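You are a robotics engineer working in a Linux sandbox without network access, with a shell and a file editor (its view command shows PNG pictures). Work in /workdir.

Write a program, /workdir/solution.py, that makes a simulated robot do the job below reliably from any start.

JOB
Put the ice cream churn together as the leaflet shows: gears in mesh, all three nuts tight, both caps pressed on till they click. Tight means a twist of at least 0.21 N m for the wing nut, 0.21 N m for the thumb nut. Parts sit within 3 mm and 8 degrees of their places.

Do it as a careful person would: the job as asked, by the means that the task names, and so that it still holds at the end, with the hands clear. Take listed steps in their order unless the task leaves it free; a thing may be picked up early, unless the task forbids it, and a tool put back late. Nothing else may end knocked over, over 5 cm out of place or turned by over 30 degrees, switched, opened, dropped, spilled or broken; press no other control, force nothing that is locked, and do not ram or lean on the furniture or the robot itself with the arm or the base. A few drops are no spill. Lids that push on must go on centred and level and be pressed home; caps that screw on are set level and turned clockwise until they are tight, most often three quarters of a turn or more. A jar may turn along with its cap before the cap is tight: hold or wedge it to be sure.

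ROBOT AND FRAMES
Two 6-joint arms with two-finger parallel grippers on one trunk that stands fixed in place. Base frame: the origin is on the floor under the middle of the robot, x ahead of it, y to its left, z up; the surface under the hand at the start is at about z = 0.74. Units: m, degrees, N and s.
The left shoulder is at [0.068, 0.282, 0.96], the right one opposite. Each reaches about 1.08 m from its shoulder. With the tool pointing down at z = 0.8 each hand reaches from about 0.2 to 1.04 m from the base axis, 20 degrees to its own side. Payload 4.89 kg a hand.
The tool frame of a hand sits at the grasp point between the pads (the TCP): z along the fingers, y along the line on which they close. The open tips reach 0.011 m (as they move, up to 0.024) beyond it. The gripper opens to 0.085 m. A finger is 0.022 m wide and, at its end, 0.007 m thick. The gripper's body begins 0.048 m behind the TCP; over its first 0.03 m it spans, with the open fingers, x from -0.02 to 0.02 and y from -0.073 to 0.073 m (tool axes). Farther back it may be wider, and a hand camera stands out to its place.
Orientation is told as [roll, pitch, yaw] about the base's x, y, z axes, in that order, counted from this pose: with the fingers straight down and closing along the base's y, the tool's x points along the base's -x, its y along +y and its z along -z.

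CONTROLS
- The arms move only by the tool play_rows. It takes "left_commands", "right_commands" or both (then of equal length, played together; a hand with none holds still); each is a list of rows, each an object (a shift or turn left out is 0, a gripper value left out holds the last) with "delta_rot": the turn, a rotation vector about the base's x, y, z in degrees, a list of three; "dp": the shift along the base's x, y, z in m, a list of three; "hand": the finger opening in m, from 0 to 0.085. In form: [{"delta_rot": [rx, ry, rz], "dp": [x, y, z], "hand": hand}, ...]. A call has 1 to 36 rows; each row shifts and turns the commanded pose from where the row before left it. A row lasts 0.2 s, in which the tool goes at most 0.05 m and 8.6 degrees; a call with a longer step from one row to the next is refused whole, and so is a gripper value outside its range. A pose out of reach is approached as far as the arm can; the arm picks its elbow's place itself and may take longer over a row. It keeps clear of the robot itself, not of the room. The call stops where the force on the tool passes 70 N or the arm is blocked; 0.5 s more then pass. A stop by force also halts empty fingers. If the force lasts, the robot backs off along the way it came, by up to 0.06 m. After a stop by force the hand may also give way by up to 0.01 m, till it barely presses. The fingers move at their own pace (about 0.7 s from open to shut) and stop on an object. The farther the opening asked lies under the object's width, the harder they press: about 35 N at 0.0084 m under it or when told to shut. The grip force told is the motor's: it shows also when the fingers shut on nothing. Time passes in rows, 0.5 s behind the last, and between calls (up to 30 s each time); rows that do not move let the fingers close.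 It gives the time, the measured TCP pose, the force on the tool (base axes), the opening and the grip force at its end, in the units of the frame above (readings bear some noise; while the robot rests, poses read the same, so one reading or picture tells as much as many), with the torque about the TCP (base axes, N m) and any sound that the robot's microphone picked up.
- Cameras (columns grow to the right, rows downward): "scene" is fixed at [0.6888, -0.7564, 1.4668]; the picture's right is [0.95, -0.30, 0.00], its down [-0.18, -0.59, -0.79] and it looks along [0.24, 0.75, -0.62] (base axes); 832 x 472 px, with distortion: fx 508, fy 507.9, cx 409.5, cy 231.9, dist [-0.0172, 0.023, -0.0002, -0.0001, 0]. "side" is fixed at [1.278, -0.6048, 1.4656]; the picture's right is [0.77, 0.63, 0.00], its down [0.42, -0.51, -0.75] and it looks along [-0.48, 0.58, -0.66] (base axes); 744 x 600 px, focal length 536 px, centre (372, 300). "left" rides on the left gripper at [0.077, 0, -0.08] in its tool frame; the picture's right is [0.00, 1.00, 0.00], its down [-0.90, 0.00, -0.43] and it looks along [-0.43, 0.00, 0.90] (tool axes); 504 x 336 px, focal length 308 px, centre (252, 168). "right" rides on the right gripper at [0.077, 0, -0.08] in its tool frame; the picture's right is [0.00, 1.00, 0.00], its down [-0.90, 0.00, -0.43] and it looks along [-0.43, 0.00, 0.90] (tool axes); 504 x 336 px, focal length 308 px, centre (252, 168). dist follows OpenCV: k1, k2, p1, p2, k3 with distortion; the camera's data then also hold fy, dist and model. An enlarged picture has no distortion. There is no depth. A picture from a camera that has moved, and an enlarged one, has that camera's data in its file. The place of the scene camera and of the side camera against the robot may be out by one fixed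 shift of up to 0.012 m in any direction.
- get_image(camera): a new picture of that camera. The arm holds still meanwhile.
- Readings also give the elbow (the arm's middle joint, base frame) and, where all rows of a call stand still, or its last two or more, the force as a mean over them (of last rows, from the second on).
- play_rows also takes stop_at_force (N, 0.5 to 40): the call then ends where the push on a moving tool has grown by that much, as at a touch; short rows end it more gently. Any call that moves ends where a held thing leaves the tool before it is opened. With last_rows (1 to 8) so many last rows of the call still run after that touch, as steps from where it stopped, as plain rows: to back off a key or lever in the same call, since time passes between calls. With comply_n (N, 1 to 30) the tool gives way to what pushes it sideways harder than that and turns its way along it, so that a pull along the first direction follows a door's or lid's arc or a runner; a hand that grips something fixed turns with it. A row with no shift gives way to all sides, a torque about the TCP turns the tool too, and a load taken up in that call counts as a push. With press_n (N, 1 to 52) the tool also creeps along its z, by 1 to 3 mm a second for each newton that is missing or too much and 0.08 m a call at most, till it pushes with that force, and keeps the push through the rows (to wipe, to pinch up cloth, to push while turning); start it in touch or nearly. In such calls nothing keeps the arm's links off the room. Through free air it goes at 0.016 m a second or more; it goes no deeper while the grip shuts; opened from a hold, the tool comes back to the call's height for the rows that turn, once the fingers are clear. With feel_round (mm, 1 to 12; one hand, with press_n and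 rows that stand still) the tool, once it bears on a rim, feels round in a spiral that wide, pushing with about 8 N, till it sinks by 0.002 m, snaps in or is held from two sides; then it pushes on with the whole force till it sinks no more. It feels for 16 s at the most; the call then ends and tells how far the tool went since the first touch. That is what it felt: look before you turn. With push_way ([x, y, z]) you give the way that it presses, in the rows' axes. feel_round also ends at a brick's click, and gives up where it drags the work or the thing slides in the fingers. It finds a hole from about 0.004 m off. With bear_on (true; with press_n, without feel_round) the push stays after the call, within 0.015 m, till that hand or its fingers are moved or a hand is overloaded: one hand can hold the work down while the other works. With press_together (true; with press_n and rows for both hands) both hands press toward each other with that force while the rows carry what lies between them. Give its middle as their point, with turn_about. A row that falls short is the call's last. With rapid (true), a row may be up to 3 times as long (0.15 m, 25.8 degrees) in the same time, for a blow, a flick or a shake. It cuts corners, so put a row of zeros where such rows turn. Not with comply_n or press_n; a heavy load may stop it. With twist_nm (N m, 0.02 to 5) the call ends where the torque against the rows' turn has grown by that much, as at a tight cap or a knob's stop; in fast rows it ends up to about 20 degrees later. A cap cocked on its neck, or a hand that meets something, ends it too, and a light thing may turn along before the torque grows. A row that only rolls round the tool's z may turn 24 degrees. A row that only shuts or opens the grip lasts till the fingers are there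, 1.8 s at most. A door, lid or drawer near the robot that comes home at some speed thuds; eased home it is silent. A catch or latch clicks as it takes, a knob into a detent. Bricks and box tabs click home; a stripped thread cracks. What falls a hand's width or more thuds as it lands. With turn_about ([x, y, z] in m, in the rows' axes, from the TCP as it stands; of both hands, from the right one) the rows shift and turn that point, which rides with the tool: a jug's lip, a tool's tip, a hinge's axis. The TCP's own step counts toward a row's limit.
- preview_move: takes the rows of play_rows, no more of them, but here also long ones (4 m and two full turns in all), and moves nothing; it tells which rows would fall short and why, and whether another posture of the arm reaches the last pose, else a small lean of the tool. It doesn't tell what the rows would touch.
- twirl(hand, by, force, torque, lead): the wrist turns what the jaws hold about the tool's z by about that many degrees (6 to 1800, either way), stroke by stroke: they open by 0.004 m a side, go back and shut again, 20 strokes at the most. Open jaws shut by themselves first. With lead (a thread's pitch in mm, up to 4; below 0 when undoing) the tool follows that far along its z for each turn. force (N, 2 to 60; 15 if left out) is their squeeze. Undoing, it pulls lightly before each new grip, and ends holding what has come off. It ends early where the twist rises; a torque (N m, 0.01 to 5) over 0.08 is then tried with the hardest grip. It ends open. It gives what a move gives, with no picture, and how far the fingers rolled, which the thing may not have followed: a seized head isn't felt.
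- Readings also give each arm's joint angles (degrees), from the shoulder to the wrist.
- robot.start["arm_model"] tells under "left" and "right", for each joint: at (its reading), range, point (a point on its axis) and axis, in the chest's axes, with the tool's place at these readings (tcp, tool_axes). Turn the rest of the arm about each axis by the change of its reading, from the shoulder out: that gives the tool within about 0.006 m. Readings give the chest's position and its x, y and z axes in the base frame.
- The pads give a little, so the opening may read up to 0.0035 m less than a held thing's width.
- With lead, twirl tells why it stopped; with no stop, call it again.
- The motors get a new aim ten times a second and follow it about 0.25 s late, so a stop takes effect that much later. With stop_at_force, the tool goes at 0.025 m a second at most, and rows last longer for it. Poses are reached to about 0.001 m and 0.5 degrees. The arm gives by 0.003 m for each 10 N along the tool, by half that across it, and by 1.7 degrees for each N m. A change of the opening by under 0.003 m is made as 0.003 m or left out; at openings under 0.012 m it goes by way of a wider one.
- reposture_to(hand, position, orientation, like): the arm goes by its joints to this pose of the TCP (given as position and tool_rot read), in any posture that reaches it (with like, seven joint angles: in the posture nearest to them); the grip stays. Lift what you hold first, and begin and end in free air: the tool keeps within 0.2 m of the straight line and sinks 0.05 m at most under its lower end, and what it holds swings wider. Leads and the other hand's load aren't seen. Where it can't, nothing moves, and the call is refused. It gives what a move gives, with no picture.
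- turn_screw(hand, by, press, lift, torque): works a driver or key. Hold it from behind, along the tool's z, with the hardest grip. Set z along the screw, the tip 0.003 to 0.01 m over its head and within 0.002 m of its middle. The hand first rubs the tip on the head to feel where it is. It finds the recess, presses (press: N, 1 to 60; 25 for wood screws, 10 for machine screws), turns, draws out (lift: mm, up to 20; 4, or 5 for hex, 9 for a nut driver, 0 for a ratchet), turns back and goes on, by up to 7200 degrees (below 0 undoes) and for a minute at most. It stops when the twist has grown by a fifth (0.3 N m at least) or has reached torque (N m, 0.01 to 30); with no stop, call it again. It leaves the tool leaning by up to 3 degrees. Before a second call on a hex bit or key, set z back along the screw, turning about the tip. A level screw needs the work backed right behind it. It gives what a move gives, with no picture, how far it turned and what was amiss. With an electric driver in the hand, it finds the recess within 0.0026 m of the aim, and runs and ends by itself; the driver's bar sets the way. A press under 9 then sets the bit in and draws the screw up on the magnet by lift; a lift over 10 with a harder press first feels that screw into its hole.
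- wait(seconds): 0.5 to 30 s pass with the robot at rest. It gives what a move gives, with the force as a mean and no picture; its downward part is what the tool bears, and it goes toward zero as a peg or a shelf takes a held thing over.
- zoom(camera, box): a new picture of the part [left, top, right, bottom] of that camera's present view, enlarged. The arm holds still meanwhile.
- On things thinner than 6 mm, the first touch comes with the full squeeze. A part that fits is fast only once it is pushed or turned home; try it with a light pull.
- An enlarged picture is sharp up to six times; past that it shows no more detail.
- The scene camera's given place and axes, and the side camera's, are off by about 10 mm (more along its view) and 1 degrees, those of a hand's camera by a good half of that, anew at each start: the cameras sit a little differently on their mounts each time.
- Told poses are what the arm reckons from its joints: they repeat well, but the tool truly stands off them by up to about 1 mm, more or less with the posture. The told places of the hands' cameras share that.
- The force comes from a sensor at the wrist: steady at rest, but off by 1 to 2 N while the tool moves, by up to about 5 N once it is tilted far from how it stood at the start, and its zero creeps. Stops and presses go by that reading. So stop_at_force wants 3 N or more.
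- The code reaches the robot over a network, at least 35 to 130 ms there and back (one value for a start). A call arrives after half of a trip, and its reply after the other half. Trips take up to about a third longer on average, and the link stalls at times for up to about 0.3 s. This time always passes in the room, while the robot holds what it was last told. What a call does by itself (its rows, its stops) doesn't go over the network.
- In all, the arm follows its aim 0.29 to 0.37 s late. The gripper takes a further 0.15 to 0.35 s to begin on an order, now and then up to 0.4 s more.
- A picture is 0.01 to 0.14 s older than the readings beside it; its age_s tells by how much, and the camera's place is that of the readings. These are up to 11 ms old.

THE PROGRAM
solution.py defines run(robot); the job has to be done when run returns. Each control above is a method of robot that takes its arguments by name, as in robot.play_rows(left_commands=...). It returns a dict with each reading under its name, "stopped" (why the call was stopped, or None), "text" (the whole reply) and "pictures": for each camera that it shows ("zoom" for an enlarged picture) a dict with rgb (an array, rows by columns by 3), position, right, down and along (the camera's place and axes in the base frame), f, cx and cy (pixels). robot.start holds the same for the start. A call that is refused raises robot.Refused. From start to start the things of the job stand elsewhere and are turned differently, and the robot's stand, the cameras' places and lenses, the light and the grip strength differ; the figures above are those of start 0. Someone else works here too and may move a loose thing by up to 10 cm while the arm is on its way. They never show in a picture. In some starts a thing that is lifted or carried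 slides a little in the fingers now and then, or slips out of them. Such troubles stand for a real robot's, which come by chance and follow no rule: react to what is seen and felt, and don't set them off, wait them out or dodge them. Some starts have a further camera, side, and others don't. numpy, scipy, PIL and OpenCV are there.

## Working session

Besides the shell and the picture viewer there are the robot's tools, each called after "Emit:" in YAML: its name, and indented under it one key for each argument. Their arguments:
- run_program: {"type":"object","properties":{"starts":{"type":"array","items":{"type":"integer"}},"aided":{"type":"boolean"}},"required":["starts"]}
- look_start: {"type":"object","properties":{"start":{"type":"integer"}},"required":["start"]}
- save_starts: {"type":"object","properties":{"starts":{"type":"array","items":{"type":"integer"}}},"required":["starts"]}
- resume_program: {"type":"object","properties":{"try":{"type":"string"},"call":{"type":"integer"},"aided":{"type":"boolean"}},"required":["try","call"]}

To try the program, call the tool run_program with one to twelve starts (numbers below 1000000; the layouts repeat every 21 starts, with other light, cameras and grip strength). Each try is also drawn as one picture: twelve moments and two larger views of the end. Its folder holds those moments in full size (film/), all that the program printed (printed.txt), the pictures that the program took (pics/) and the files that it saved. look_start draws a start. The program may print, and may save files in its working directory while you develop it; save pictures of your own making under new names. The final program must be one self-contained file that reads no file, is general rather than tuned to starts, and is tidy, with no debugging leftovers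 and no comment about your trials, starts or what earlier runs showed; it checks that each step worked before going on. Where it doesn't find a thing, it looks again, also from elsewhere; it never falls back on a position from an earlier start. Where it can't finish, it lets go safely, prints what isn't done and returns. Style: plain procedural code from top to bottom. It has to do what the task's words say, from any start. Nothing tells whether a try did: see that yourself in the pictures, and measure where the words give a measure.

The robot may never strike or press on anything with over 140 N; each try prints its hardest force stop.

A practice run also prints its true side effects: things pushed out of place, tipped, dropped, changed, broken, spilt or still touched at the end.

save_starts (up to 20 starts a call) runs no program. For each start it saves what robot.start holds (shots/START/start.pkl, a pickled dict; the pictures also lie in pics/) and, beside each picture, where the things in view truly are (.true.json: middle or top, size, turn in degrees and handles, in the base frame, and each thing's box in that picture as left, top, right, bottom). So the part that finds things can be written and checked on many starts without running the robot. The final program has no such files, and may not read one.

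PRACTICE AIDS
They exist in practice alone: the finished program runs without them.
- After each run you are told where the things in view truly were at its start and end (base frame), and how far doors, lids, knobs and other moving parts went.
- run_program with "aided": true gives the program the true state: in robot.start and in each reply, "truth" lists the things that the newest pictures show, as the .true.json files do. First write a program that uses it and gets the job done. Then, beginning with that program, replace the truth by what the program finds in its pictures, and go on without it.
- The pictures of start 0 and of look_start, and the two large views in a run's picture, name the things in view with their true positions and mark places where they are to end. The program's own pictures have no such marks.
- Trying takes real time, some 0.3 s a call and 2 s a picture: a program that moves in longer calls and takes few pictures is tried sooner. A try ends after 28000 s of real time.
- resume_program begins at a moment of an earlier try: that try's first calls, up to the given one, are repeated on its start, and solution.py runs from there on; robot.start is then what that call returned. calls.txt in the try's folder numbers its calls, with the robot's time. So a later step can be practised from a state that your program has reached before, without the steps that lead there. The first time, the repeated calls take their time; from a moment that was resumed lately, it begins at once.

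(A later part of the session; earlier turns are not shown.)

```bash
cd /workdir && cat src/10_geometry.py src/20_shapes.py
```

```text
import cv2
import numpy as np
from scipy.optimize import least_squares
from scipy.spatial.transform import Rotation

MM = 0.001
UP = np.array([0.0, 0.0, 1.0])


# ---------------------------------------------------------------- poses (4 x 4 matrices, base frame)

def frame(position=(0, 0, 0), turn=(0, 0, 0)):
    """A pose from a position and a rotation vector in degrees."""
    pose = np.eye(4)
    pose[:3, :3] = Rotation.from_rotvec(np.array(turn, float), degrees=True).as_matrix()
    pose[:3, 3] = position
    return pose


def upright(x, y, z, yaw=0.0):
    return frame((x, y, z), (0, 0, yaw))


def inverse(pose):
    return np.linalg.inv(pose)


def apply(pose, points):
    return np.asarray(points, float) @ pose[:3, :3].T + pose[:3, 3]


def shifted(pose, shift):
    return frame(shift) @ pose


def turned(pose, turn, about=None):
    """The pose turned by a rotation vector in base axes, about a point (its own origin if left out)."""
    about = pose[:3, 3] if about is None else np.asarray(about, float)
    return frame(about) @ frame(turn=turn) @ frame(-about) @ pose


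def turn_between(first, second):
    return Rotation.from_matrix(second[:3, :3] @ first[:3, :3].T).as_rotvec(degrees=True)


def yaw_of(pose):
    return np.degrees(np.arctan2(pose[1, 0], pose[0, 0]))


def lean_of(pose):
    return np.degrees(np.arccos(np.clip(pose[2, 2], -1, 1)))


def wrap(angle, period=360.0):
    return (angle + period / 2) % period - period / 2


def heading(angle):
    return np.array([np.cos(np.radians(angle)), np.sin(np.radians(angle)), 0.0])


def bearing(vector):
    return np.degrees(np.arctan2(vector[1], vector[0]))


def gap(first, second):
    """The level distance between two points."""
    return float(np.hypot(first[0] - second[0], first[1] - second[1]))


# ---------------------------------------------------------------- shapes (given in mm, z up from the foot)
# A shape is a list of items: edges that show in a picture, round walls that show as
# silhouettes, and solids that hide what lies behind them.

def ring(radius, z, x=0.0, y=0.0, count=48):
    angle = (np.arange(count) + 0.5) * 2 * np.pi / count
    cos, sin, zero = np.cos(angle), np.sin(angle), np.zeros(count)
    points = np.stack([x + radius * cos, y + radius * sin, z + zero], 1)
    return [("edge", points * MM, np.stack([-sin, cos, zero], 1))]


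def line(start, end, count=8):
    start, end = np.array(start, float), np.array(end, float)
    share = (np.arange(count)[:, None] + 1.0) / (count + 1)
    along = (end - start) / np.linalg.norm(end - start)
    return [("edge", (start + share * (end - start)) * MM, np.tile(along, (count, 1)))]


def rectangle(length, width, z, x=0.0, y=0.0, counts=(8, 8)):
    corners = [(x + a * length / 2, y + b * width / 2, z) for a, b in ((1, 1), (-1, 1), (-1, -1), (1, -1))]
    return [item for i in range(4) for item in line(corners[i], corners[(i + 1) % 4], counts[i % 2])]


def polygon(radius, z, sides, count):
    corners = [radius * heading(360.0 * i / sides) + z * UP for i in range(sides + 1)]
    return [item for i in range(sides) for item in line(corners[i], corners[i + 1], count)]


def wall(radius, low, high, x=0.0, y=0.0, count=8, top_radius=None):
    radii = np.linspace(radius, top_radius or radius, count + 2)[1:-1]
    heights = np.linspace(low, high, count + 2)[1:-1]
    return [("wall", np.array([x, y]) * MM, radii * MM, heights * MM)]


def round_solid(radius, low, high, x=0.0, y=0.0, bore=0.0):
    return [("round", np.array([x, y, radius, bore, low, high]) * MM)]


def box_solid(length, width, low, high, x=0.0, y=0.0):
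    return [("box", np.array([x - length / 2, y - width / 2, low]) * MM,
             np.array([x + length / 2, y + width / 2, high]) * MM)]


def cylinder(radius, low, high, x=0.0, y=0.0, count=48):
    return (ring(radius, high, x, y, count) + wall(radius, low, high, x, y, count // 6)
            + round_solid(radius, low, high, x, y))


def pin(radius, low, high, chamfer, x=0.0):
    return (wall(radius, low, high - chamfer, x, count=10) + ring(radius, high - chamfer, x, count=20)
            + ring(radius - chamfer, high, x, count=24)
            + round_solid(radius, low, high - chamfer, x) + round_solid(radius - chamfer, low, high, x))


def block(length, width, low, high, x=0.0, y=0.0, counts=(8, 8)):
    return rectangle(length, width, high, x, y, counts) + box_solid(length, width, low, high, x, y)


def teeth(count, root, tip, z, root_width, tip_width):
    """The flanks and gaps of a gear's top face; one tooth points along x."""
    items = []
    for i in range(count):
        place = frame(turn=(0, 0, 360.0 * i / count))
        for side in (1, -1):
            items += line(*apply(place, [(root, side * root_width / 2, z), (tip, side * tip_width / 2, z)]), 3)
    return items


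def patch(colour, points):
    return [("patch", np.array(points, float) * MM, colour)]


def dots(radius, z, x=0.0, y=0.0, count=8):
    return ring(radius, z, x, y, count)[0][1] / MM


def hidden(shape, points, eye):
    """Which points (shape's frame) the shape's solids hide from the eye."""
    ray = eye - points
    ray[np.abs(ray) < 1e-9] = 1e-9
    result = np.zeros(len(points), bool)
    slack = 0.3 * MM
    for item in shape:
        if item[0] == "box":
            a, b = (item[1] + slack - points) / ray, (item[2] - slack - points) / ray
            result |= np.maximum(np.minimum(a, b).max(1), 0) < np.minimum(np.maximum(a, b).min(1), 1)
        elif item[0] == "round":
            x, y, radius, bore, low, high = item[1]
            a, b = (low + slack - points[:, 2]) / ray[:, 2], (high - slack - points[:, 2]) / ray[:, 2]
            first, last = np.maximum(np.minimum(a, b), 0), np.minimum(np.maximum(a, b), 1)
            offset, level = points[:, :2] - (x, y), ray[:, :2]
            nearest = np.clip(-(offset * level).sum(1) / (level ** 2).sum(1), first, last)
            reach = [np.linalg.norm(offset + share[:, None] * level, axis=1) for share in (nearest, first, last)]
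            outside_bore = np.maximum(reach[1], reach[2]) > bore + slack if bore else True
            result |= (first < last) & (reach[0] < radius - slack) & outside_bore
    return result


def outline(shape, eye):
    """Points and tangents of the shape's edges and silhouettes, for an eye in the shape's frame."""
    points, tangents = [], []
    for item in shape:
        if item[0] == "edge":
            points.append(item[1])
            tangents.append(item[2])
        elif item[0] == "wall":
            _, centre, radii, heights = item
            to_eye = eye[:2] - centre
            slope = (radii[-1] - radii[0]) / (heights[-1] - heights[0])
            at_eye = radii[0] + slope * (eye[2] - heights[0])
            spread = np.arccos(np.clip(at_eye / np.linalg.norm(to_eye), -1, 1))
            for angle in np.arctan2(to_eye[1], to_eye[0]) + np.array([spread, -spread]):
                out = np.array([np.cos(angle), np.sin(angle)])
                points.append(np.column_stack([centre + radii[:, None] * out, heights]))
                tangents.append(np.tile([*(slope * out), 1.0], (len(radii), 1)))
    return np.vstack(points), np.vstack(tangents)


def corners_of(box, margin=0.0):
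    return np.stack(np.meshgrid(*zip(box[1] - margin, box[2] + margin)), -1).reshape(-1, 3)


def extent_of(shape):
    """How far the shape reaches from its own axis."""
    return np.linalg.norm(outline(shape, np.ones(3))[0][:, :2], axis=1).max()


def depth_outside(shape, points):
    """How far the points (shape's frame) lie outside the shape's solids; below zero inside."""
    result = np.full(len(points), np.inf)
    for item in shape:
        if item[0] == "box":
            beyond = np.maximum(item[1] - points, points - item[2])
        elif item[0] == "round":
            x, y, radius, bore, low, high = item[1]
            out = np.hypot(points[:, 0] - x, points[:, 1] - y)
            beyond = np.column_stack([np.maximum(out - radius, bore - out if bore else -1.0),
                                      np.maximum(low - points[:, 2], points[:, 2] - high)])
        else:
            continue
        result = np.minimum(result, np.linalg.norm(np.maximum(beyond, 0), axis=1) + np.minimum(beyond.max(1), 0))
    return result


def skin(shape, spacing):
    """Points spread over the shape's solids."""
    def spread(low, high):
        return np.linspace(low, high, int(np.ceil((high - low) / spacing)) + 1)

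    points = []
    for item in shape:
        if item[0] == "box":
            grid = np.stack(np.meshgrid(*map(spread, item[1], item[2])), -1).reshape(-1, 3)
            points.append(grid[((grid == item[1]) | (grid == item[2])).any(1)])
        elif item[0] == "round":
            x, y, radius, bore, low, high = item[1]
            for r in spread(bore, radius):
                angles = np.linspace(0, 2 * np.pi, int(2 * np.pi * r / spacing) + 4, endpoint=False)
                for z in spread(low, high) if r in (radius, bore) else (high,):
                    points.append(np.column_stack([x + r * np.cos(angles), y + r * np.sin(angles), z + 0 * angles]))
    return np.vstack(points)


# ---------------------------------------------------------------- the parts of the churn

def tub_shape():
    shape = (polygon(96.2, 135, 18, 4) + polygon(86, 135, 18, 4) + round_solid(94, 110, 135, bore=85)
             + round_solid(89, 55, 110, bore=81) + round_solid(83, 0, 55, bore=76) + round_solid(80, 0, 12)
             + patch("wood", dots(91, 135, count=18)) + patch("wood", dots(80, 100, count=9)))
    for side in (1, -1):
        x = 110.0 * side
        shape += (block(29.3, 31.9, 144, 150, x - 0.7 * side) + box_solid(6, 32, 95, 144, 95.5 * side)
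                  + pin(3.04, 150, 172.8, 1, x) + patch("green", dots(10, 150, x, count=6)))
    return shape


def can_shape():
    return (ring(44.8, 118, count=96) + ring(48, 118) + ring(48, 0) + wall(48, 0, 118, count=12)
            + round_solid(48, 0, 118, bore=45) + round_solid(48, 0, 4)
            + ring(12.5, 15, count=24) + ring(8.3, 15, count=24)
            + patch("dark", dots(45, 105, count=12)) + patch("pale", dots(46.5, 118, count=12)))


def dasher_shape():
    shape = (wall(5, 18.5, 67) + wall(5, 79.5, 143, count=16) + ring(5, 143, count=16) + round_solid(5, 0, 143)
             + block(6.72, 6.72, 143, 160.6, counts=(4, 4)) + pin(3.24, 160.6, 171.3, 1)
             + patch("steel", [(0, 0, z) for z in (100, 120, 140, 160)]))
    shape += [item for x in (3.36, -3.36) for y in (3.36, -3.36) for item in line((x, y, 143), (x, y, 160.6), 8)]
    for low, high in ((9, 18.5), (67.5, 79.5)):
        shape += block(83.8, 15.9, low, high, counts=(16, 5)) + rectangle(83.8, 15.9, low, counts=(8, 3))
        shape += patch("steel", [(x, 0, high) for x in (-20, -12, 12, 20)])
        for x in (32, -32):
            shape += rectangle(14.6, 6.6, high, x, counts=(5, 3))
    return shape


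def slat_shape():
    return (block(13.7, 5.7, 0, 90, counts=(8, 4)) + patch("wood", [(0, 0, z) for z in (30, 50, 70, 90)])
            + [item for x in (6.9, -6.9) for y in (2.9, -2.9) for item in line((x, y, 18), (x, y, 90), 10)])


def stand_shape():
    return (block(110, 120, 0, 24, counts=(16, 16)) + rectangle(110, 120, 0)
            + patch("wood", [(x, y, 24) for x in (-48, 0, 48) for y in (-53, -10, 53)])
            + [item for x in (25, -25) for item in rectangle(16, 8, 24, x, -30, (4, 3))])


def lid_shape():
    return (ring(51, 9.5, count=72) + round_solid(51, 6, 9.5) + round_solid(44, 0, 6) + cylinder(13.8, 9.5, 23.7)
            + ring(5.7, 23.7, count=32) + patch("dark", dots(2.5, 23.7, count=4))
            + patch("pale", dots(40, 9.5)) + patch("pale", dots(10, 23.7, count=4)))


def frame_shape():
    return (block(252, 40, 0, 10, counts=(40, 10)) + ring(5.5, 10, count=24)
            + ring(3.5, 10, 110, count=16) + ring(3.5, 10, -110, count=16) + pin(5.08, 10, 42.3, 1.05, 50)
            + patch("green", [(x, y, 10) for x in range(-120, 121, 30) for y in (-14, 14)]))


def wing_nut_shape():
    shape = (cylinder(8, 0, 9.4, count=32) + ring(8, 0, count=24) + ring(3.35, 9.4, count=24)
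             + patch("dark", dots(1.2, 9.4, count=3)) + patch("steel", [(0, 6, 9.4), (0, -6, 9.4)]))
    for side in (1, -1):
        shape += (rectangle(5, 3.7, 18.6, 13.4 * side, counts=(4, 3)) + box_solid(5, 4, 7, 18.6, 13.5 * side)
                  + box_solid(4, 4, 3, 13, 9 * side) + patch("steel", [(13 * side, 0, 17), (10 * side, 0, 12)]))
        for y in (1.9, -1.9):
            shape += line((6 * side, y, 9.4), (11 * side, y, 18.6), 4) + line((16 * side, y, 8), (16 * side, y, 18.6), 4)
    return shape


def small_gear_shape():
    return (teeth(16, 17.5, 22.4, 8.3, 4.5, 1.45) + round_solid(17, 0, 8.3) + cylinder(13.7, 8.3, 36.3)
            + block(16.7, 16.7, 36.3, 44.6) + pin(3.08, 44.6, 57.1, 1)
            + patch("red", dots(17, 8.3)) + patch("red", dots(11, 36.3)))


def large_gear_shape():
    return (teeth(24, 27.5, 32.5, 8.6, 4.6, 1.55) + round_solid(27, 0, 8.6) + block(22, 22, 8.6, 18.4)
            + rectangle(7.4, 7.4, 18.4, counts=(6, 6)) + patch("cream", dots(22, 8.6)) + patch("dark", dots(1, 18.4, count=2)))


def crank_shape():
    return (block(29.7, 29.7, 0, 10) + rectangle(29.7, 29.7, 0, counts=(5, 5)) + rectangle(17.7, 17.7, 10)
            + block(61, 15.9, 0, 9, 45.3, counts=(16, 5)) + pin(4.03, 9, 56.1, 1.2, 66)
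            + patch("green", [(12, 12, 10), (12, -12, 10), (-12, 12, 10), (-12, -12, 10), (-12, 0, 10)])
            + patch("green", [(x, 0, 9) for x in (22, 34, 46, 56, 73)]))


def cap_shape(colour):
    return (cylinder(8.9, 0, 11.8) + ring(8.9, 0) + ring(7, 13.9) + round_solid(7, 11.8, 13.9)
            + patch(colour, dots(5, 13.9)))


def thumb_nut_shape():
    return (ring(13.7, 0, count=72) + round_solid(13.7, 0, 2) + ring(13.1, 14.8, count=29) + round_solid(13, 2, 14.8)
            + ring(3.65, 14.8, count=32) + patch("black", dots(9.5, 15)))


def grip_shape():
    return (cylinder(11.85, 0, 36) + ring(11.85, 0) + ring(5.7, 36, count=24) + ring(4.5, 35, count=16)
            + patch("brown", dots(9, 36)) + patch("brown", [(0, 0, 8), (0, 0, 16)]) + patch("dark", dots(1.5, 35, count=2)))


def tip_reach(opening):
    """How far the finger tips stand beyond the TCP."""
    return 0.024 - 0.057 + np.sqrt(0.057 ** 2 - (opening / 2 - 0.0063) ** 2)


def gripper_shape(opening):
    """Fingers, linkage, body and camera, in the tool's frame."""
    half, tip = opening / MM / 2, tip_reach(opening) / MM
    shape = (box_solid(40, 80, -100, -48) + round_solid(40, -280, -95) + box_solid(36, 30, -120, -84, 80)
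             + box_solid(26, 38, -126, -84, -45))
    for side in (1, -1):
        shape += (box_solid(22, 7, tip - 37.5, tip, 0, side * (half + 3.5))
                  + box_solid(15, 13, tip - 43, tip - 7, 0, side * (half + 6.5))
                  + box_solid(36, 33, tip - 62, tip - 43, 0, side * (half + 16.5))
                  + box_solid(28, 30, tip - 108, tip - 62, 0, side * (49 + 0.3 * half)))
    return shape


# kind: its shape and the angle after which it looks the same (0: round)
KINDS = {
    "tub": (tub_shape(), 180), "can": (can_shape(), 0), "stand": (stand_shape(), 360),
    "dasher": (dasher_shape(), 180), "slat": (slat_shape(), 180), "lid": (lid_shape(), 0),
    "frame": (frame_shape(), 360), "wing nut": (wing_nut_shape(), 180), "large gear": (large_gear_shape(), 90),
    "small gear": (small_gear_shape(), 90), "crank": (crank_shape(), 360), "shaft cap": (cap_shape("gold"), 0),
    "thumb nut": (thumb_nut_shape(), 0), "grip": (grip_shape(), 0), "grip cap": (cap_shape("red"), 0),
    "gripper": (gripper_shape(0.008), 360),
}
```

```bash
cd /workdir && cat src/30_fit.py src/35_detect.py
```

```text
# ---------------------------------------------------------------- fitting shapes to pictures

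CAMERA_SWAY = 0.00025


def project(view, points, camera=None):
    local = apply(inverse(view["camera"] if camera is None else camera), points)
    return view["centre"] + view["f"] * local[..., :2] / np.maximum(local[..., 2:], 1e-3)


def inside(view, pixels):
    margin = view.get("margin", 3)
    width, height = view["size"]
    return ((pixels[..., 0] >= margin) & (pixels[..., 0] < width - 1 - margin)
            & (pixels[..., 1] >= margin) & (pixels[..., 1] < height - 1 - margin))


def sample(image, pixels):
    pixels = pixels.astype(np.float32)
    return cv2.remap(image, pixels[..., 0], pixels[..., 1], cv2.INTER_LINEAR, borderMode=cv2.BORDER_REPLICATE)


def lens_of(taken):
    return {"f": taken["f"], "centre": np.array([taken["cx"], taken["cy"]]) - 0.5, "size": taken["rgb"].shape[1::-1]}


def finger_mask(view, tool, opening):
    """The pixels that the camera's own gripper covers."""
    mask = np.zeros(view["size"][::-1], np.uint8)
    for item in gripper_shape(opening)[4:]:
        corners = corners_of(item, 0.7 * MM)
        corners[:, 2] = np.maximum(corners[:, 2], -0.085)
        pixels = np.clip(project(view, apply(tool, corners)), -2e4, 2e4).astype(np.int32)
        cv2.fillConvexPoly(mask, cv2.convexHull(pixels), 1)
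    return mask > 0


def make_view(taken, tool, opening, correction):
    """A picture ready for fitting. The camera's place comes from the tool's reading, its axes from the picture."""
    told = tool @ MOUNT
    told[:3, :3] = Rotation.from_matrix(np.column_stack([taken[k] for k in ("right", "down", "along")])).as_matrix()
    image = cv2.GaussianBlur(np.log(taken["rgb"].astype(np.float32) + 40.0), (0, 0), 0.8)
    view = dict(lens_of(taken), told=told, camera=told @ correction, rgb=taken["rgb"], image=image, screens=[], tool=tool, opening=opening)
    view["fingers"] = finger_mask(view, tool, opening)
    return view


def visible_edges(view, shape, pose, camera=None):
    """The shape's outline points that the view shows: points (shape's frame), pixels, normals, mask."""
    camera = view["camera"] if camera is None else camera
    eye = apply(inverse(pose), camera[:3, 3])
    points, tangents = outline(shape, eye)
    pixels = project(view, apply(pose, points), camera)
    along = project(view, apply(pose, points + tangents * 1e-4), camera) - pixels
    normals = along[:, ::-1] * (1, -1) / (np.linalg.norm(along, axis=1, keepdims=True) + 1e-12)
    shown = inside(view, pixels) & ~hidden(shape, points, eye)
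    if "margin" not in view:
        shown[shown] = ~view["fingers"][tuple(pixels[shown, ::-1].astype(int).T)]
    for other, place in view["screens"]:
        into = inverse(place)
        shown &= ~hidden(other, apply(into @ pose, points), apply(into, camera[:3, 3]))
    return points, pixels, normals, shown


def nearest_edges(view, pixels, normals, spread):
    """For each point the offset (pixels, along its normal) and strength of the best edge close by."""
    steps = np.arange(-np.ceil(2.5 * spread) - 1, np.ceil(2.5 * spread) + 1.25, 0.5)
    across = pixels[:, None] + steps[None, :, None] * normals[:, None]
    tangents = normals[:, None, ::-1] * (1, -1)
    profile = sum(sample(view["image"], across + k * tangents) for k in (-1.5, 0, 1.5)) / 3
    slope = np.linalg.norm(profile[:, 2:] - profile[:, :-2], axis=2)
    before, here, after = slope[:, :-2], slope[:, 1:-1], slope[:, 2:]
    merit = np.sqrt(here) * np.exp(-0.5 * (steps[2:-2] / spread) ** 2) * (here >= before) * (here > after)
    best = (np.arange(len(pixels)), merit.argmax(1))
    bend = np.minimum(before[best] - 2 * here[best] + after[best], -1e-6)
    offset = steps[2:-2][best[1]] + 0.5 * np.clip(0.5 * (before[best] - after[best]) / bend, -1, 1)
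    return offset, here[best] * (merit[best] > 0)


def adjust(layout, loose, spreads=(4, 3, 2, 1.5, 1.2, 1.2)):
    """Find the values for which layout(values), a list of (view, shape, pose, camera), matches the pictures.

    loose gives how far from zero each value may be expected to lie. Returns the values and
    the share of the outline that found an edge."""
    loose = np.array(loose, float)
    values, support = np.zeros(len(loose)), 0.0
    for spread in spreads:
        aims = []
        for view, shape, pose, camera in layout(values):
            points, pixels, normals, shown = visible_edges(view, shape, pose, camera)
            offset, strength = nearest_edges(view, pixels, normals, spread)
            aims.append((points[shown], normals[shown], (pixels + offset[:, None] * normals)[shown], strength[shown]))
        strength = np.concatenate([aim[3] for aim in aims])
        if len(strength) < 12:
            return values, 0.0

        def misfit(trial):
            return np.concatenate([((project(view, apply(pose, points), camera) - pixels) * normals).sum(1)
                                   for (view, _, pose, camera), (points, normals, pixels, _) in zip(layout(trial), aims)])

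        error = misfit(values)
        slopes = np.column_stack([(misfit(values + step * 1e-3) - error) * 1e3 for step in np.diag(loose)])
        trust, step = strength ** 2 / (strength ** 2 + 0.03 ** 2), np.zeros(len(loose))
        for _ in range(5):
            weight = trust / (1 + ((error + slopes @ step) / (0.5 * spread)) ** 2) / 4
            step = -np.linalg.solve((slopes.T * weight) @ slopes + np.eye(len(loose)),
                                    (slopes.T * weight) @ error + values / loose)
        values = values + step * loose
        support = float(np.mean(trust * (np.abs(error + slopes @ step) < 1.2)))
    return values, support


def edge_maps(view, reach):
    """How clearly an edge with each of eight normals passes within reach (pixels) of each pixel."""
    maps = view.setdefault("maps", {})
    if reach not in maps:
        across, down = (cv2.Sobel(view["image"], cv2.CV_32F, *order, scale=0.125) for order in ((1, 0), (0, 1)))
        angles = np.arange(8, dtype=np.float32) * np.float32(np.pi / 8)
        slopes = [np.linalg.norm(across * np.cos(a) + down * np.sin(a), axis=2) for a in angles]
        layers = []
        for i in range(8):
            pure = np.maximum(slopes[i] - 1.5 * slopes[(i + 4) % 8], 0)
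            clear = pure ** 2 / (pure ** 2 + 0.03 ** 2)
            if reach > 1:
                clear = cv2.dilate(clear, np.ones((2 * (reach // 2) + 1,) * 2, np.uint8))
            layers.append(cv2.GaussianBlur(clear, (0, 0), 0.5 * reach))
        maps[reach] = np.stack(layers)
    return maps[reach]


def shifted_pixels(view, points, shifts):
    """The whole pixels of the points under each shift, and which of them are in the picture and free of the fingers."""
    into = inverse(view["camera"])
    local = apply(into, points).astype(np.float32)[None] + (shifts @ into[:3, :3].T).astype(np.float32)[:, None]
    pixels = np.rint(view["centre"] + view["f"] * local[..., :2] / np.maximum(local[..., 2:], 1e-3)).astype(np.int32)
    within = inside(view, pixels)
    pixels *= within[..., None]
    return pixels, within & ~view["fingers"][pixels[..., 1], pixels[..., 0]]


def scan(view, shape, pose, shifts, reach):
    """For each shift of the pose, the sum of edge evidence along the outline and the number of points in view."""
    total, count = np.zeros(len(shifts)), np.zeros(len(shifts))
    tiles = np.unique(np.rint(shifts[:, :2] / 0.08) @ (1, 1000), return_inverse=True)[1]
    for tile in range(tiles.max() + 1):
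        cells = tiles == tile
        middle = shifts[cells].mean(0)
        trial = shifted(pose, middle)
        if len(shifts) > cells.sum() and not inside(dict(view, margin=-120), project(view, trial[:3, 3])):
            continue
        points, _, normals, shown = visible_edges(dict(view, margin=-60), shape, trial)
        pixels, within = shifted_pixels(view, apply(trial, points[shown]), shifts[cells] - middle)
        layer = np.rint(np.arctan2(normals[shown, 1], normals[shown, 0]) * 8 / np.pi).astype(int) % 8
        total[cells] = (edge_maps(view, reach)[layer, pixels[..., 1], pixels[..., 0]] * within).sum(1)
        count[cells] = within.sum(1)
    return total, count


def span(half, step):
    count = int(np.ceil(half / step - 1e-9))
    return np.arange(-count, count + 1) * step


def search(views, shape, pose, half, yaw_half=0.0, rises=(0.0,), reach=3):
    """The level shift (and yaw, and rise) of the pose at which the shape lies best on the pictures' edges."""
    pixel = min(np.linalg.norm(view["camera"][:3, 3] - pose[:3, 3]) / view["f"] for view in views)
    step = max(reach * pixel, half / 20)
    reach = int(round(step / pixel))
    extent = extent_of(shape)
    shifts = np.stack(np.meshgrid(span(half, step), span(half, step), rises), -1).reshape(-1, 3)
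    best = (-1.0, pose)
    for yaw in span(yaw_half, min(np.degrees(1.2 * step / extent), 6.0)):
        trial = turned(pose, (0, 0, yaw))
        total, count = np.sum([scan(view, shape, trial, shifts, reach) for view in views], 0)
        score = total / np.maximum(count, 0.8 * count.max() + 1)
        if score.max() > best[0]:
            best = (float(score.max()), shifted(trial, shifts[score.argmax()]))
    return best[1], best[0]


def nudged(pose, values, about=None):
    """The pose moved by [x, y, z, and a rotation vector in degrees], in base axes."""
    return shifted(turned(pose, values[3:6], about), values[:3])


def refine(views, shape, pose, loose, spreads=(6, 4, 3, 2, 1.5, 1.2, 1.2)):
    """The pose settled on the pictures' edges; loose holds the six allowances of nudged().

    Each camera may stand a little off its told place."""
    free = np.eye(6)[np.array(loose) > 0]

    def layout(values):
        trial = nudged(pose, values[:len(free)] @ free)
        sways = values[len(free):].reshape(-1, 2)
        return [(view, shape, trial, view["camera"] @ frame((*sway, 0))) for view, sway in zip(views, sways)]

    values, support = adjust(layout, [*(free @ loose), *[CAMERA_SWAY] * 2 * len(views)], spreads)
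    return nudged(pose, values[:len(free)] @ free), support


# ---------------------------------------------------------------- finding parts in wide pictures

# colour: ranges of hue (degrees), saturation and brightness, against the table's white
COLOURS = {
    "wood": (22, 48, 0.18, 0.9, 0.25, 2.0), "green": (110, 195, 0.28, 1.0, 0.06, 0.65),
    "red": (-15, 9, 0.5, 1.0, 0.14, 2.0), "gold": (33, 56, 0.48, 1.0, 0.25, 1.3),
    "brown": (9, 26, 0.36, 0.9, 0.15, 0.68), "black": (-90, 270, 0.0, 0.6, 0.0, 0.3),
    "dark": (-90, 270, 0.0, 1.0, 0.0, 0.6), "cream": (28, 75, 0.04, 0.35, 0.55, 2.0),
    "pale": (-90, 270, 0.0, 0.32, 0.4, 3.0), "steel": (-90, 270, 0.0, 0.28, 0.25, 3.0),
}


def colour_map(view, colour):
    maps = view.setdefault("maps", {})
    if "hsv" not in maps:
        pixels = view["rgb"][::4, ::4].reshape(-1, 3).astype(np.float32) + 1
        greyness = pixels.min(1) / pixels.max(1)
        pale = pixels[greyness >= min(0.62, np.percentile(greyness, 80))]
        white = np.median(pale[pale.sum(1) >= np.median(pale.sum(1))], 0)
        maps["hsv"] = cv2.cvtColor(cv2.GaussianBlur(view["rgb"] / white, (0, 0), 0.6), cv2.COLOR_RGB2HSV)
        maps["hsv"][..., 0] = wrap(maps["hsv"][..., 0] - 90) + 90
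    if colour not in maps:
        ranges = np.array(COLOURS[colour])
        mask = ((maps["hsv"] >= ranges[::2]) & (maps["hsv"] <= ranges[1::2])).all(2)
        maps[colour] = cv2.dilate(mask.astype(np.float32), np.ones((2, 2), np.uint8))
    return maps[colour]


def colour_hits(views, colour, points):
    """For each point, in how many views it has the colour and in how many it shows at all."""
    hits = np.zeros((len(points), 2), np.float32)
    for view in views:
        pixels, within = (part[0] for part in shifted_pixels(view, points, np.zeros((1, 3))))
        hits[:, 0] += colour_map(view, colour)[pixels[:, 1], pixels[:, 0]] * within
        hits[:, 1] += within
    return hits


def colour_share(views, shape, pose, grid, plans):
    """For the pose moved to each point of a level grid, how well its patches have their colours (0 to 1)."""
    step, size, sums = grid[0, 1, 0] - grid[0, 0, 0], grid.shape[1::-1], {}
    for _, points, colour in (item for item in shape if item[0] == "patch"):
        for x, y, z in apply(pose, points) - pose[:3, 3]:
            key = (colour, round(z / 0.002))
            if key not in plans:
                plans[key] = colour_hits(views, colour, grid.reshape(-1, 3) + z * UP).reshape(*grid.shape[:2], 2)
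            moved = cv2.warpAffine(plans[key], np.array([[1, 0, -x / step], [0, 1, -y / step]]), size)
            sums[colour] = sums.get(colour, 0) + moved
    return np.prod([total[..., 0] / (total[..., 1] + 0.5) for total in sums.values()], 0).ravel() ** (1 / len(sums))


def likeness(views, shape, pose):
    """How well the shape's patches have their colours at the pose (0 to 1)."""
    sums = {}
    for _, points, colour in (item for item in shape if item[0] == "patch"):
        sums[colour] = sums.get(colour, 0) + colour_hits(views, colour, apply(pose, points)).sum(0)
    return np.prod([hits / (count + 0.5) for hits, count in sums.values()]) ** (1 / len(sums))


def candidates(views, shape, symmetry, pose, half, others, count=6):
    """The likeliest places of the shape, as (score, pose), best first.

    The pose is shifted by up to half (x and y) and turned about the upright; others are the
    (shape, pose) of the things whose places are taken."""
    extent = extent_of(shape)
    step = max(0.003, extent / 25)
    turn = np.clip(np.degrees(1.5 * step / extent), 4, 20)
    grid = np.stack(np.meshgrid(span(half[0] + extent, step), span(half[1] + extent, step), 0.0), -1)[:, :, 0]
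    shifts = grid.reshape(-1, 3)
    allowed = (np.abs(shifts[:, :2]) <= np.array(half) + step).all(1)
    for other, place in others:
        near = np.flatnonzero(np.hypot(*(shifts + pose[:3, 3] - place[:3, 3])[:, :2].T) < extent_of(other) + 0.02)
        feet = shifts[near] + (pose[0, 3], pose[1, 3], place[2, 3] + 0.004)
        allowed[near] &= depth_outside(other, apply(inverse(place), feet)) > 0.009
    plans, likely = {}, []
    trials = [turned(pose, (0, 0, yaw)) for yaw in (np.arange(0, symmetry, turn) if symmetry else [0.0])]
    shares = [colour_share(views, shape, trial, grid + pose[:3, 3], plans) * allowed for trial in trials]
    least = max(0.3, 0.7 * np.max(shares) * (extent > 0.04 and symmetry > 0))
    for trial, share in zip(trials, shares):
        cells = np.argsort(-share)[:int(2e5 / len(trials) ** 1.5)]
        cells = cells[share[cells] > least]
        if len(cells):
            total, shown = 0, 0.3 * len(outline(shape, np.ones(3))[0])
            for view in views:
                reach = max(2, int(round(step * view["f"] / (view["camera"][2, 3] - pose[2, 3] + 0.03))))
                evidence, points = scan(view, shape, trial, shifts[cells], reach)
                total, shown = total + evidence, shown + points
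            score = total / shown * np.sqrt(share[cells])
            likely += [(score[i], shifted(trial, shifts[cells[i]])) for i in np.argsort(-score)[:150]]
    picked = []
    for _, trial in sorted(likely, key=lambda entry: -entry[0]):
        if len(picked) < count and all(gap(trial[:3, 3], other[:3, 3]) > max(0.015, extent / 3) for other in picked):
            picked.append(trial)
    results = []
    for trial in picked:
        showing = sorted(views, key=lambda view: -visible_edges(view, shape, trial)[3].sum())[:3]
        trial, _ = search(showing, shape, trial, 1.5 * step, 2 * turn * bool(symmetry), reach=2)
        trial, support = refine(showing, shape, trial, (0.003, 0.003, 0, 0, 0, 4 * bool(symmetry)), spreads=(2, 1.5, 1.2))
        seen = sum(visible_edges(view, shape, trial)[3].mean() for view in showing)
        results.append((support * np.sqrt(likeness(showing, shape, trial) * seen / (seen + 0.25)), trial))
    return sorted(results, key=lambda entry: -entry[0])
```

```bash
cd /workdir && cat src/40_motion.py src/50_world.py
```

```text
# ---------------------------------------------------------------- the arms

SIDE = {"left": 1.0, "right": -1.0}
OTHER = {"left": "right", "right": "left"}
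DOWN = frame(turn=(0, 180, 0))
MOUNT = frame((0.077, 0, -0.08)) @ frame(turn=(0, -25.4, 0)) @ frame(turn=(0, 0, 90))
ARM_OFFSET, WRIST_LINK, HAND_LENGTH, ARM_LENGTH = 0.134, 0.100, 0.242, 0.817
WRIST_RANGE = 165.0
TABLE_HEIGHT = 0.74

now = {}


class Trouble(Exception):
    """A step did not work."""


def tool_pose(position, yaw=0.0, tilt=0.0):
    """The tool pointing down at that yaw; tilt > 0 swings the fingers away from the camera's side."""
    return frame(position, (0, 0, yaw)) @ frame(turn=(0, -tilt, 0)) @ DOWN


def arm_heading(hand, pose):
    wrist = pose[:3, 3] - HAND_LENGTH * pose[:3, 2] - now["shoulder"][hand]
    return bearing(wrist) + SIDE[hand] * np.degrees(np.arcsin(min(1.0, ARM_OFFSET / np.hypot(*wrist[:2]))))


def lean_and_yaw(hand, pose):
    """The tool's lean from straight down (a rotation vector) and its yaw on the branch that the wrist has."""
    axis = np.cross(-UP, pose[:3, 2])
    lean = axis / (np.linalg.norm(axis) + 1e-12) * np.degrees(np.arccos(np.clip(-pose[2, 2], -1, 1)))
    facing = arm_heading(hand, pose)
    return lean, facing + wrap(yaw_of(frame(turn=-lean) @ pose @ DOWN) - facing)


def wrist_link(hand, pose):
    """The level normal of the arm's plane, and the direction of the link between the first two wrist joints."""
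    normal = heading(arm_heading(hand, pose) + 90)
    link = np.cross(pose[:3, 2], normal)
    return normal, link / np.linalg.norm(link)


def wrist_joints(hand, pose):
    """The two wrist joints behind the tool and the end of the forearm."""
    normal, link = wrist_link(hand, pose)
    second = pose[:3, 3] - HAND_LENGTH * pose[:3, 2]
    first = second - WRIST_LINK * link
    return np.array([second, first, first - ((first - now["shoulder"][hand]) @ normal) * normal])


def stretch(hand, pose):
    """The distance from shoulder to wrist, and the angle of the last joint, with the tool at the pose."""
    link = wrist_link(hand, pose)[1]
    roll = np.degrees(np.arctan2(link @ pose[:3, 1], -link @ pose[:3, 0]))
    return np.linalg.norm(wrist_joints(hand, pose)[2] - now["shoulder"][hand]), roll


def reachable(hand, pose, spare=0.008):
    length, roll = stretch(hand, pose)
    return length < ARM_LENGTH - spare and abs(roll) < WRIST_RANGE


def note(reply):
    """Take over the readings of a reply."""
    for hand in SIDE:
        if hand + "_position" in reply:
            pose = frame(reply[hand + "_position"])
            pose[:3, :3] = Rotation.from_euler("xyz", reply[hand + "_tool_rot"], degrees=True).as_matrix()
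            now["tool"][hand] = pose @ DOWN
            now["force"][hand] = np.array(reply[hand + "_contact_force"])
            now["torque"][hand] = np.array(reply[hand + "_ft_torque"])
            now["opening"][hand] = reply[hand + "_opening"]
    now["reply"] = reply
    return reply


def between(hand, start, end, step=0.04, angle=8.0):
    """Evenly spaced poses from start (left out) to end."""
    (lean0, yaw0), (lean1, yaw1) = lean_and_yaw(hand, start), lean_and_yaw(hand, end)
    shift = end[:3, 3] - start[:3, 3]
    count = int(np.ceil(max(1e-6, np.linalg.norm(shift) / step, (np.linalg.norm(lean1 - lean0) + abs(yaw1 - yaw0)) / angle)))
    return [frame(start[:3, 3] + share * shift, lean0 + share * (lean1 - lean0))
            @ frame(turn=(0, 0, yaw0 + share * (yaw1 - yaw0))) @ DOWN for share in np.arange(1, count + 1) / count]


def play(hand, poses, opening=None, **options):
    """Send the tool through the poses, one row each. Returns why it stopped, or None."""
    path = [now["aim"][hand], *poses]
    rows = [{"dp": (end[:3, 3] - start[:3, 3]).tolist(), "delta_rot": turn_between(start, end).tolist()}
            for start, end in zip(path, poses)]
    if opening is not None:
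        rows[0]["hand"] = float(np.clip(opening, 0, 0.085))
    for first in range(0, len(rows), 36):
        stopped = note(now["robot"].play_rows(**{hand + "_commands": rows[first:first + 36]}, **options))["stopped"]
        if stopped:
            break
    aim, tool = path[-1], now["tool"][hand]
    if stopped:
        passed = [nudged(start, share * np.append(row["dp"], row["delta_rot"]))
                  for start, row in zip(path, rows) for share in np.linspace(0, 1, 81)]
        aim = min(passed, key=lambda pose: np.linalg.norm(pose[:3] - tool[:3], axis=0) @ (0.02, 0.02, 0.02, 1))
    if "press_n" in options:
        way = np.array(options.get("push_way", tool[:3, 2]))
        aim = shifted(aim, way * (way @ (tool - aim)[:3, 3]))
    astray = np.linalg.norm((aim - tool)[:3, 3]) > 0.004 or np.linalg.norm(turn_between(aim, tool)) > 2.5
    now["aim"][hand] = tool if astray or "feel_round" in options else aim
    return stopped


def go(hand, *poses, opening=None, step=0.04, angle=8.0, **options):
    """Move in straight lines through the poses."""
    path = [now["aim"][hand]]
    for pose in poses:
        path += between(hand, path[-1], pose, step, angle)
    return play(hand, path[1:], opening, **options)


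def move(hand, *poses, **options):
    """Go through the poses in free air."""
    stopped = go(hand, *poses, **options)
    if stopped:
        raise Trouble("the " + hand + " hand was stopped on its way: " + stopped)


def trim(hand, pose, within=0.0004, tries=3):
    """In free air, correct the aim until the measured tool is at the pose."""
    for _ in range(tries):
        miss, twist = pose[:3, 3] - now["tool"][hand][:3, 3], turn_between(now["tool"][hand], pose)
        if np.hypot(*miss[:2]) < within and abs(miss[2]) < 2 * within and np.linalg.norm(twist) < 0.35:
            break
        move(hand, nudged(now["aim"][hand], np.concatenate([miss, twist])))
    now["aim"][hand] = pose if np.linalg.norm(pose[:3, 3] - now["tool"][hand][:3, 3]) < 0.002 else now["tool"][hand]


def set_jaws(hand, opening):
    play(hand, [now["aim"][hand]], opening)
    return now["opening"][hand]


# ---------------------------------------------------------------- the hand cameras

def camera_at(hand, tool):
    return tool @ MOUNT @ now["correction"][hand]


def picture(hand, points=None, border=0.0):
    """A view from the hand's camera, enlarged around the points (plus a border, in m) if there are any."""
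    camera = camera_at(hand, now["tool"][hand])
    if points is None:
        taken = now["robot"].get_image(camera=hand)["pictures"][hand]
    else:
        lens = now["lens"][hand]
        size, pixels = np.array(lens["size"], float), project(lens, points, camera)
        extra = border * lens["f"] / np.linalg.norm(np.mean(points, 0) - camera[:3, 3])
        low, high = np.clip(pixels.min(0) - extra, 0, size), np.clip(pixels.max(0) + extra, 0, size)
        half = size / 2 * np.clip(((high - low) / size).max(), 1 / 6, 1)
        middle = np.clip((low + high) / 2, half, size - half)
        box = [int(round(value)) for value in (*(middle - half), *(middle + half))]
        taken = now["robot"].zoom(camera=hand, box=box)["pictures"]["zoom"]
    return make_view(taken, now["tool"][hand], now["opening"][hand], now["correction"][hand])


def wake(robot):
    now.clear()
    for key in ("tool", "force", "torque", "opening", "shoulder", "lens", "correction", "table", "parts", "held", "bias"):
        now[key] = {}
    note(robot.start)
    now.update(robot=robot, aim=dict(now["tool"]), fitted=["tub"], views=[], surveys=0, refuted=[], seat=np.zeros(3))
    for hand in SIDE:
        now["shoulder"][hand] = np.array(robot.start["chest position"]) + robot.start["arm_model"][hand]["point"][0]
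        now["lens"][hand] = lens_of(robot.start["pictures"][hand])
        now["correction"][hand], now["table"][hand] = np.eye(4), TABLE_HEIGHT


# ---------------------------------------------------------------- where things are, and room for the hands

COARSE_SKINS = {kind: skin(shape, 0.006 if len(skin(shape, 0.006)) < 800 else 0.012) for kind, (shape, _) in KINDS.items()}
SIZES = {kind: np.linalg.norm(points, axis=1).max() for kind, points in COARSE_SKINS.items()}
SKINS = {kind: skin(shape, 0.002 if SIZES[kind] < 0.1 else 0.004) for kind, (shape, _) in KINDS.items()}


def kind_of(name):
    return name.rstrip(" 12")


def shape_of(name):
    return KINDS[kind_of(name)][0]


def pose_of(name):
    for hand, (held, hold) in now["held"].items():
        if held == name:
            return now["tool"][hand] @ hold
    return now["parts"][name]


def scenery(*left_out):
    """The poses, by name, of all known things but those."""
    return {name: pose_of(name) for name in now["parts"] if name not in left_out}


def on_churn(name):
    if name not in now["parts"]:
        return False
    position = pose_of(name)[:3, 3] - pose_of("tub")[:3, 3]
    return position[2] > 0.008 and np.hypot(*position[:2]) < 0.125


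def with_load(name):
    """The part, and if it is the tub, all that it carries."""
    return [name] + [other for other in now["parts"] if name == "tub" and on_churn(other)]


def body_of(name, pose=None):
    return apply(pose_of(name) if pose is None else pose, COARSE_SKINS[kind_of(name)])


def cloud_of(places):
    return np.vstack([np.full((1, 3), 9.0)] + [apply(pose, SKINS[kind_of(name)]) for name, pose in places.items()])


def segment_distance(points, start, end):
    along = end - start
    share = np.clip((points - start) @ along / (along @ along + 1e-12), 0, 1)
    return np.linalg.norm(points - start - share[:, None] * along, axis=1)


def hand_room(hand, tool, opening, cloud):
    """The least distance from the gripper and wrist to the cloud's points, and from its bulk to the table."""
    shape = gripper_shape(opening)
    local = apply(inverse(tool), cloud)
    near = local[(local[:, 2] < 0.05) & (np.abs(local[:, 0] - 0.02) < 0.105) & (np.abs(local[:, 1]) < 0.12)]
    room = min(0.025, depth_outside(shape, near).min(initial=1.0))
    bulk = np.vstack([corners_of(item) for item in shape[:4] if item[0] == "box"])
    room = min(room, apply(tool, bulk)[:, 2].min() - now["table"][hand])
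    joints = wrist_joints(hand, tool)
    if joints[:, 2].min() < cloud[1:, 2].max(initial=0) + 0.09:
        room = min(room, *(segment_distance(cloud, a, b).min() - 0.06 for a, b in zip(joints, joints[1:])))
    return min(room, joints[:, 2].min() - 0.06 - now["table"][hand])


def part_room(name, pose, places):
    """The least distance from a part at the pose to the other things."""
    body, room = body_of(name, pose), 0.05
    for other, place in places.items():
        if np.linalg.norm(body - place[:3, 3], axis=1).min() < 0.05 + SIZES[kind_of(other)]:
            room = min(room, depth_outside(shape_of(other), apply(inverse(place), body)).min())
    return room


def raised(hand, pose, height):
    """The pose at that height (if it is lower), drawn toward the shoulder as far as the arm needs."""
    pose = shifted(pose, (0, 0, max(0.0, height - pose[2, 3])))
    inward = heading(bearing(now["shoulder"][hand] - pose[:3, 3]))
    while stretch(hand, pose)[0] > ARM_LENGTH - 0.008:
        pose = shifted(pose, 0.004 * inward)
    return pose


def route(hand, goal, opening):
    """Way points up, across and down to the goal that keep the hand and its load clear of things."""
    held, hold = now["held"].get(hand, (None, None))
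    places, start = scenery(held), now["aim"][hand]
    cloud = cloud_of(places)
    for height in np.arange(min(start[2, 3], goal[2, 3]), 1.2, 0.02):
        ends = raised(hand, start, height), raised(hand, goal, height)
        if all(hand_room(hand, tool, opening, cloud) > 0.018
               and (not held or part_room(held, tool @ hold, places) > 0.018
                    and body_of(held, tool @ hold)[:, 2].min() > now["table"][hand] + 0.012)
               for tool in [ends[0]] + between(hand, *ends, 0.02, 12.0)):
            return [*ends, goal]
    raise Trouble("there is no free way for the " + hand + " hand")


def travel(hand, goal, opening=None):
    """Take the hand, and what it holds, to the goal over the top of things."""
    if gap(now["aim"][OTHER[hand]][:3, 3], goal[:3, 3]) < 0.35 and "gripper" not in now["parts"]:
        park(OTHER[hand])
    move(hand, *route(hand, goal, max(now["opening"][hand], opening or 0.0)), opening=opening)


def park(hand):
    goal = tool_pose(now["shoulder"][hand] + (0.48, 0.0, 0.1))
    if gap(now["aim"][hand][:3, 3], goal[:3, 3]) > 0.01:
        move(hand, *route(hand, goal, now["opening"][hand]))


def touch(hand, name, point, reach):
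    """Bring the shut finger tips down on a point of a part. Returns the height at which they meet it."""
    cloud, yaw = cloud_of(scenery(name)), lean_and_yaw(hand, now["aim"][hand])[1]
    tools = [tool_pose(point + tip_reach(0.0) * UP, yaw + swing) for swing in (0, 45, -45, 90, -90, 180)]
    tool = max(tools, key=lambda tool: (reachable(hand, tool), min(0.004, hand_room(hand, tool, 0.0, cloud))))
    travel(hand, shifted(tool, reach * UP), 0.0)
    trim(hand, shifted(tool, reach * UP))
    if not go(hand, shifted(tool, -reach * UP), stop_at_force=4):
        raise Trouble("the " + name + " can't be felt where it should be")
    return now["tool"][hand][2, 3] - tip_reach(0.0)
```

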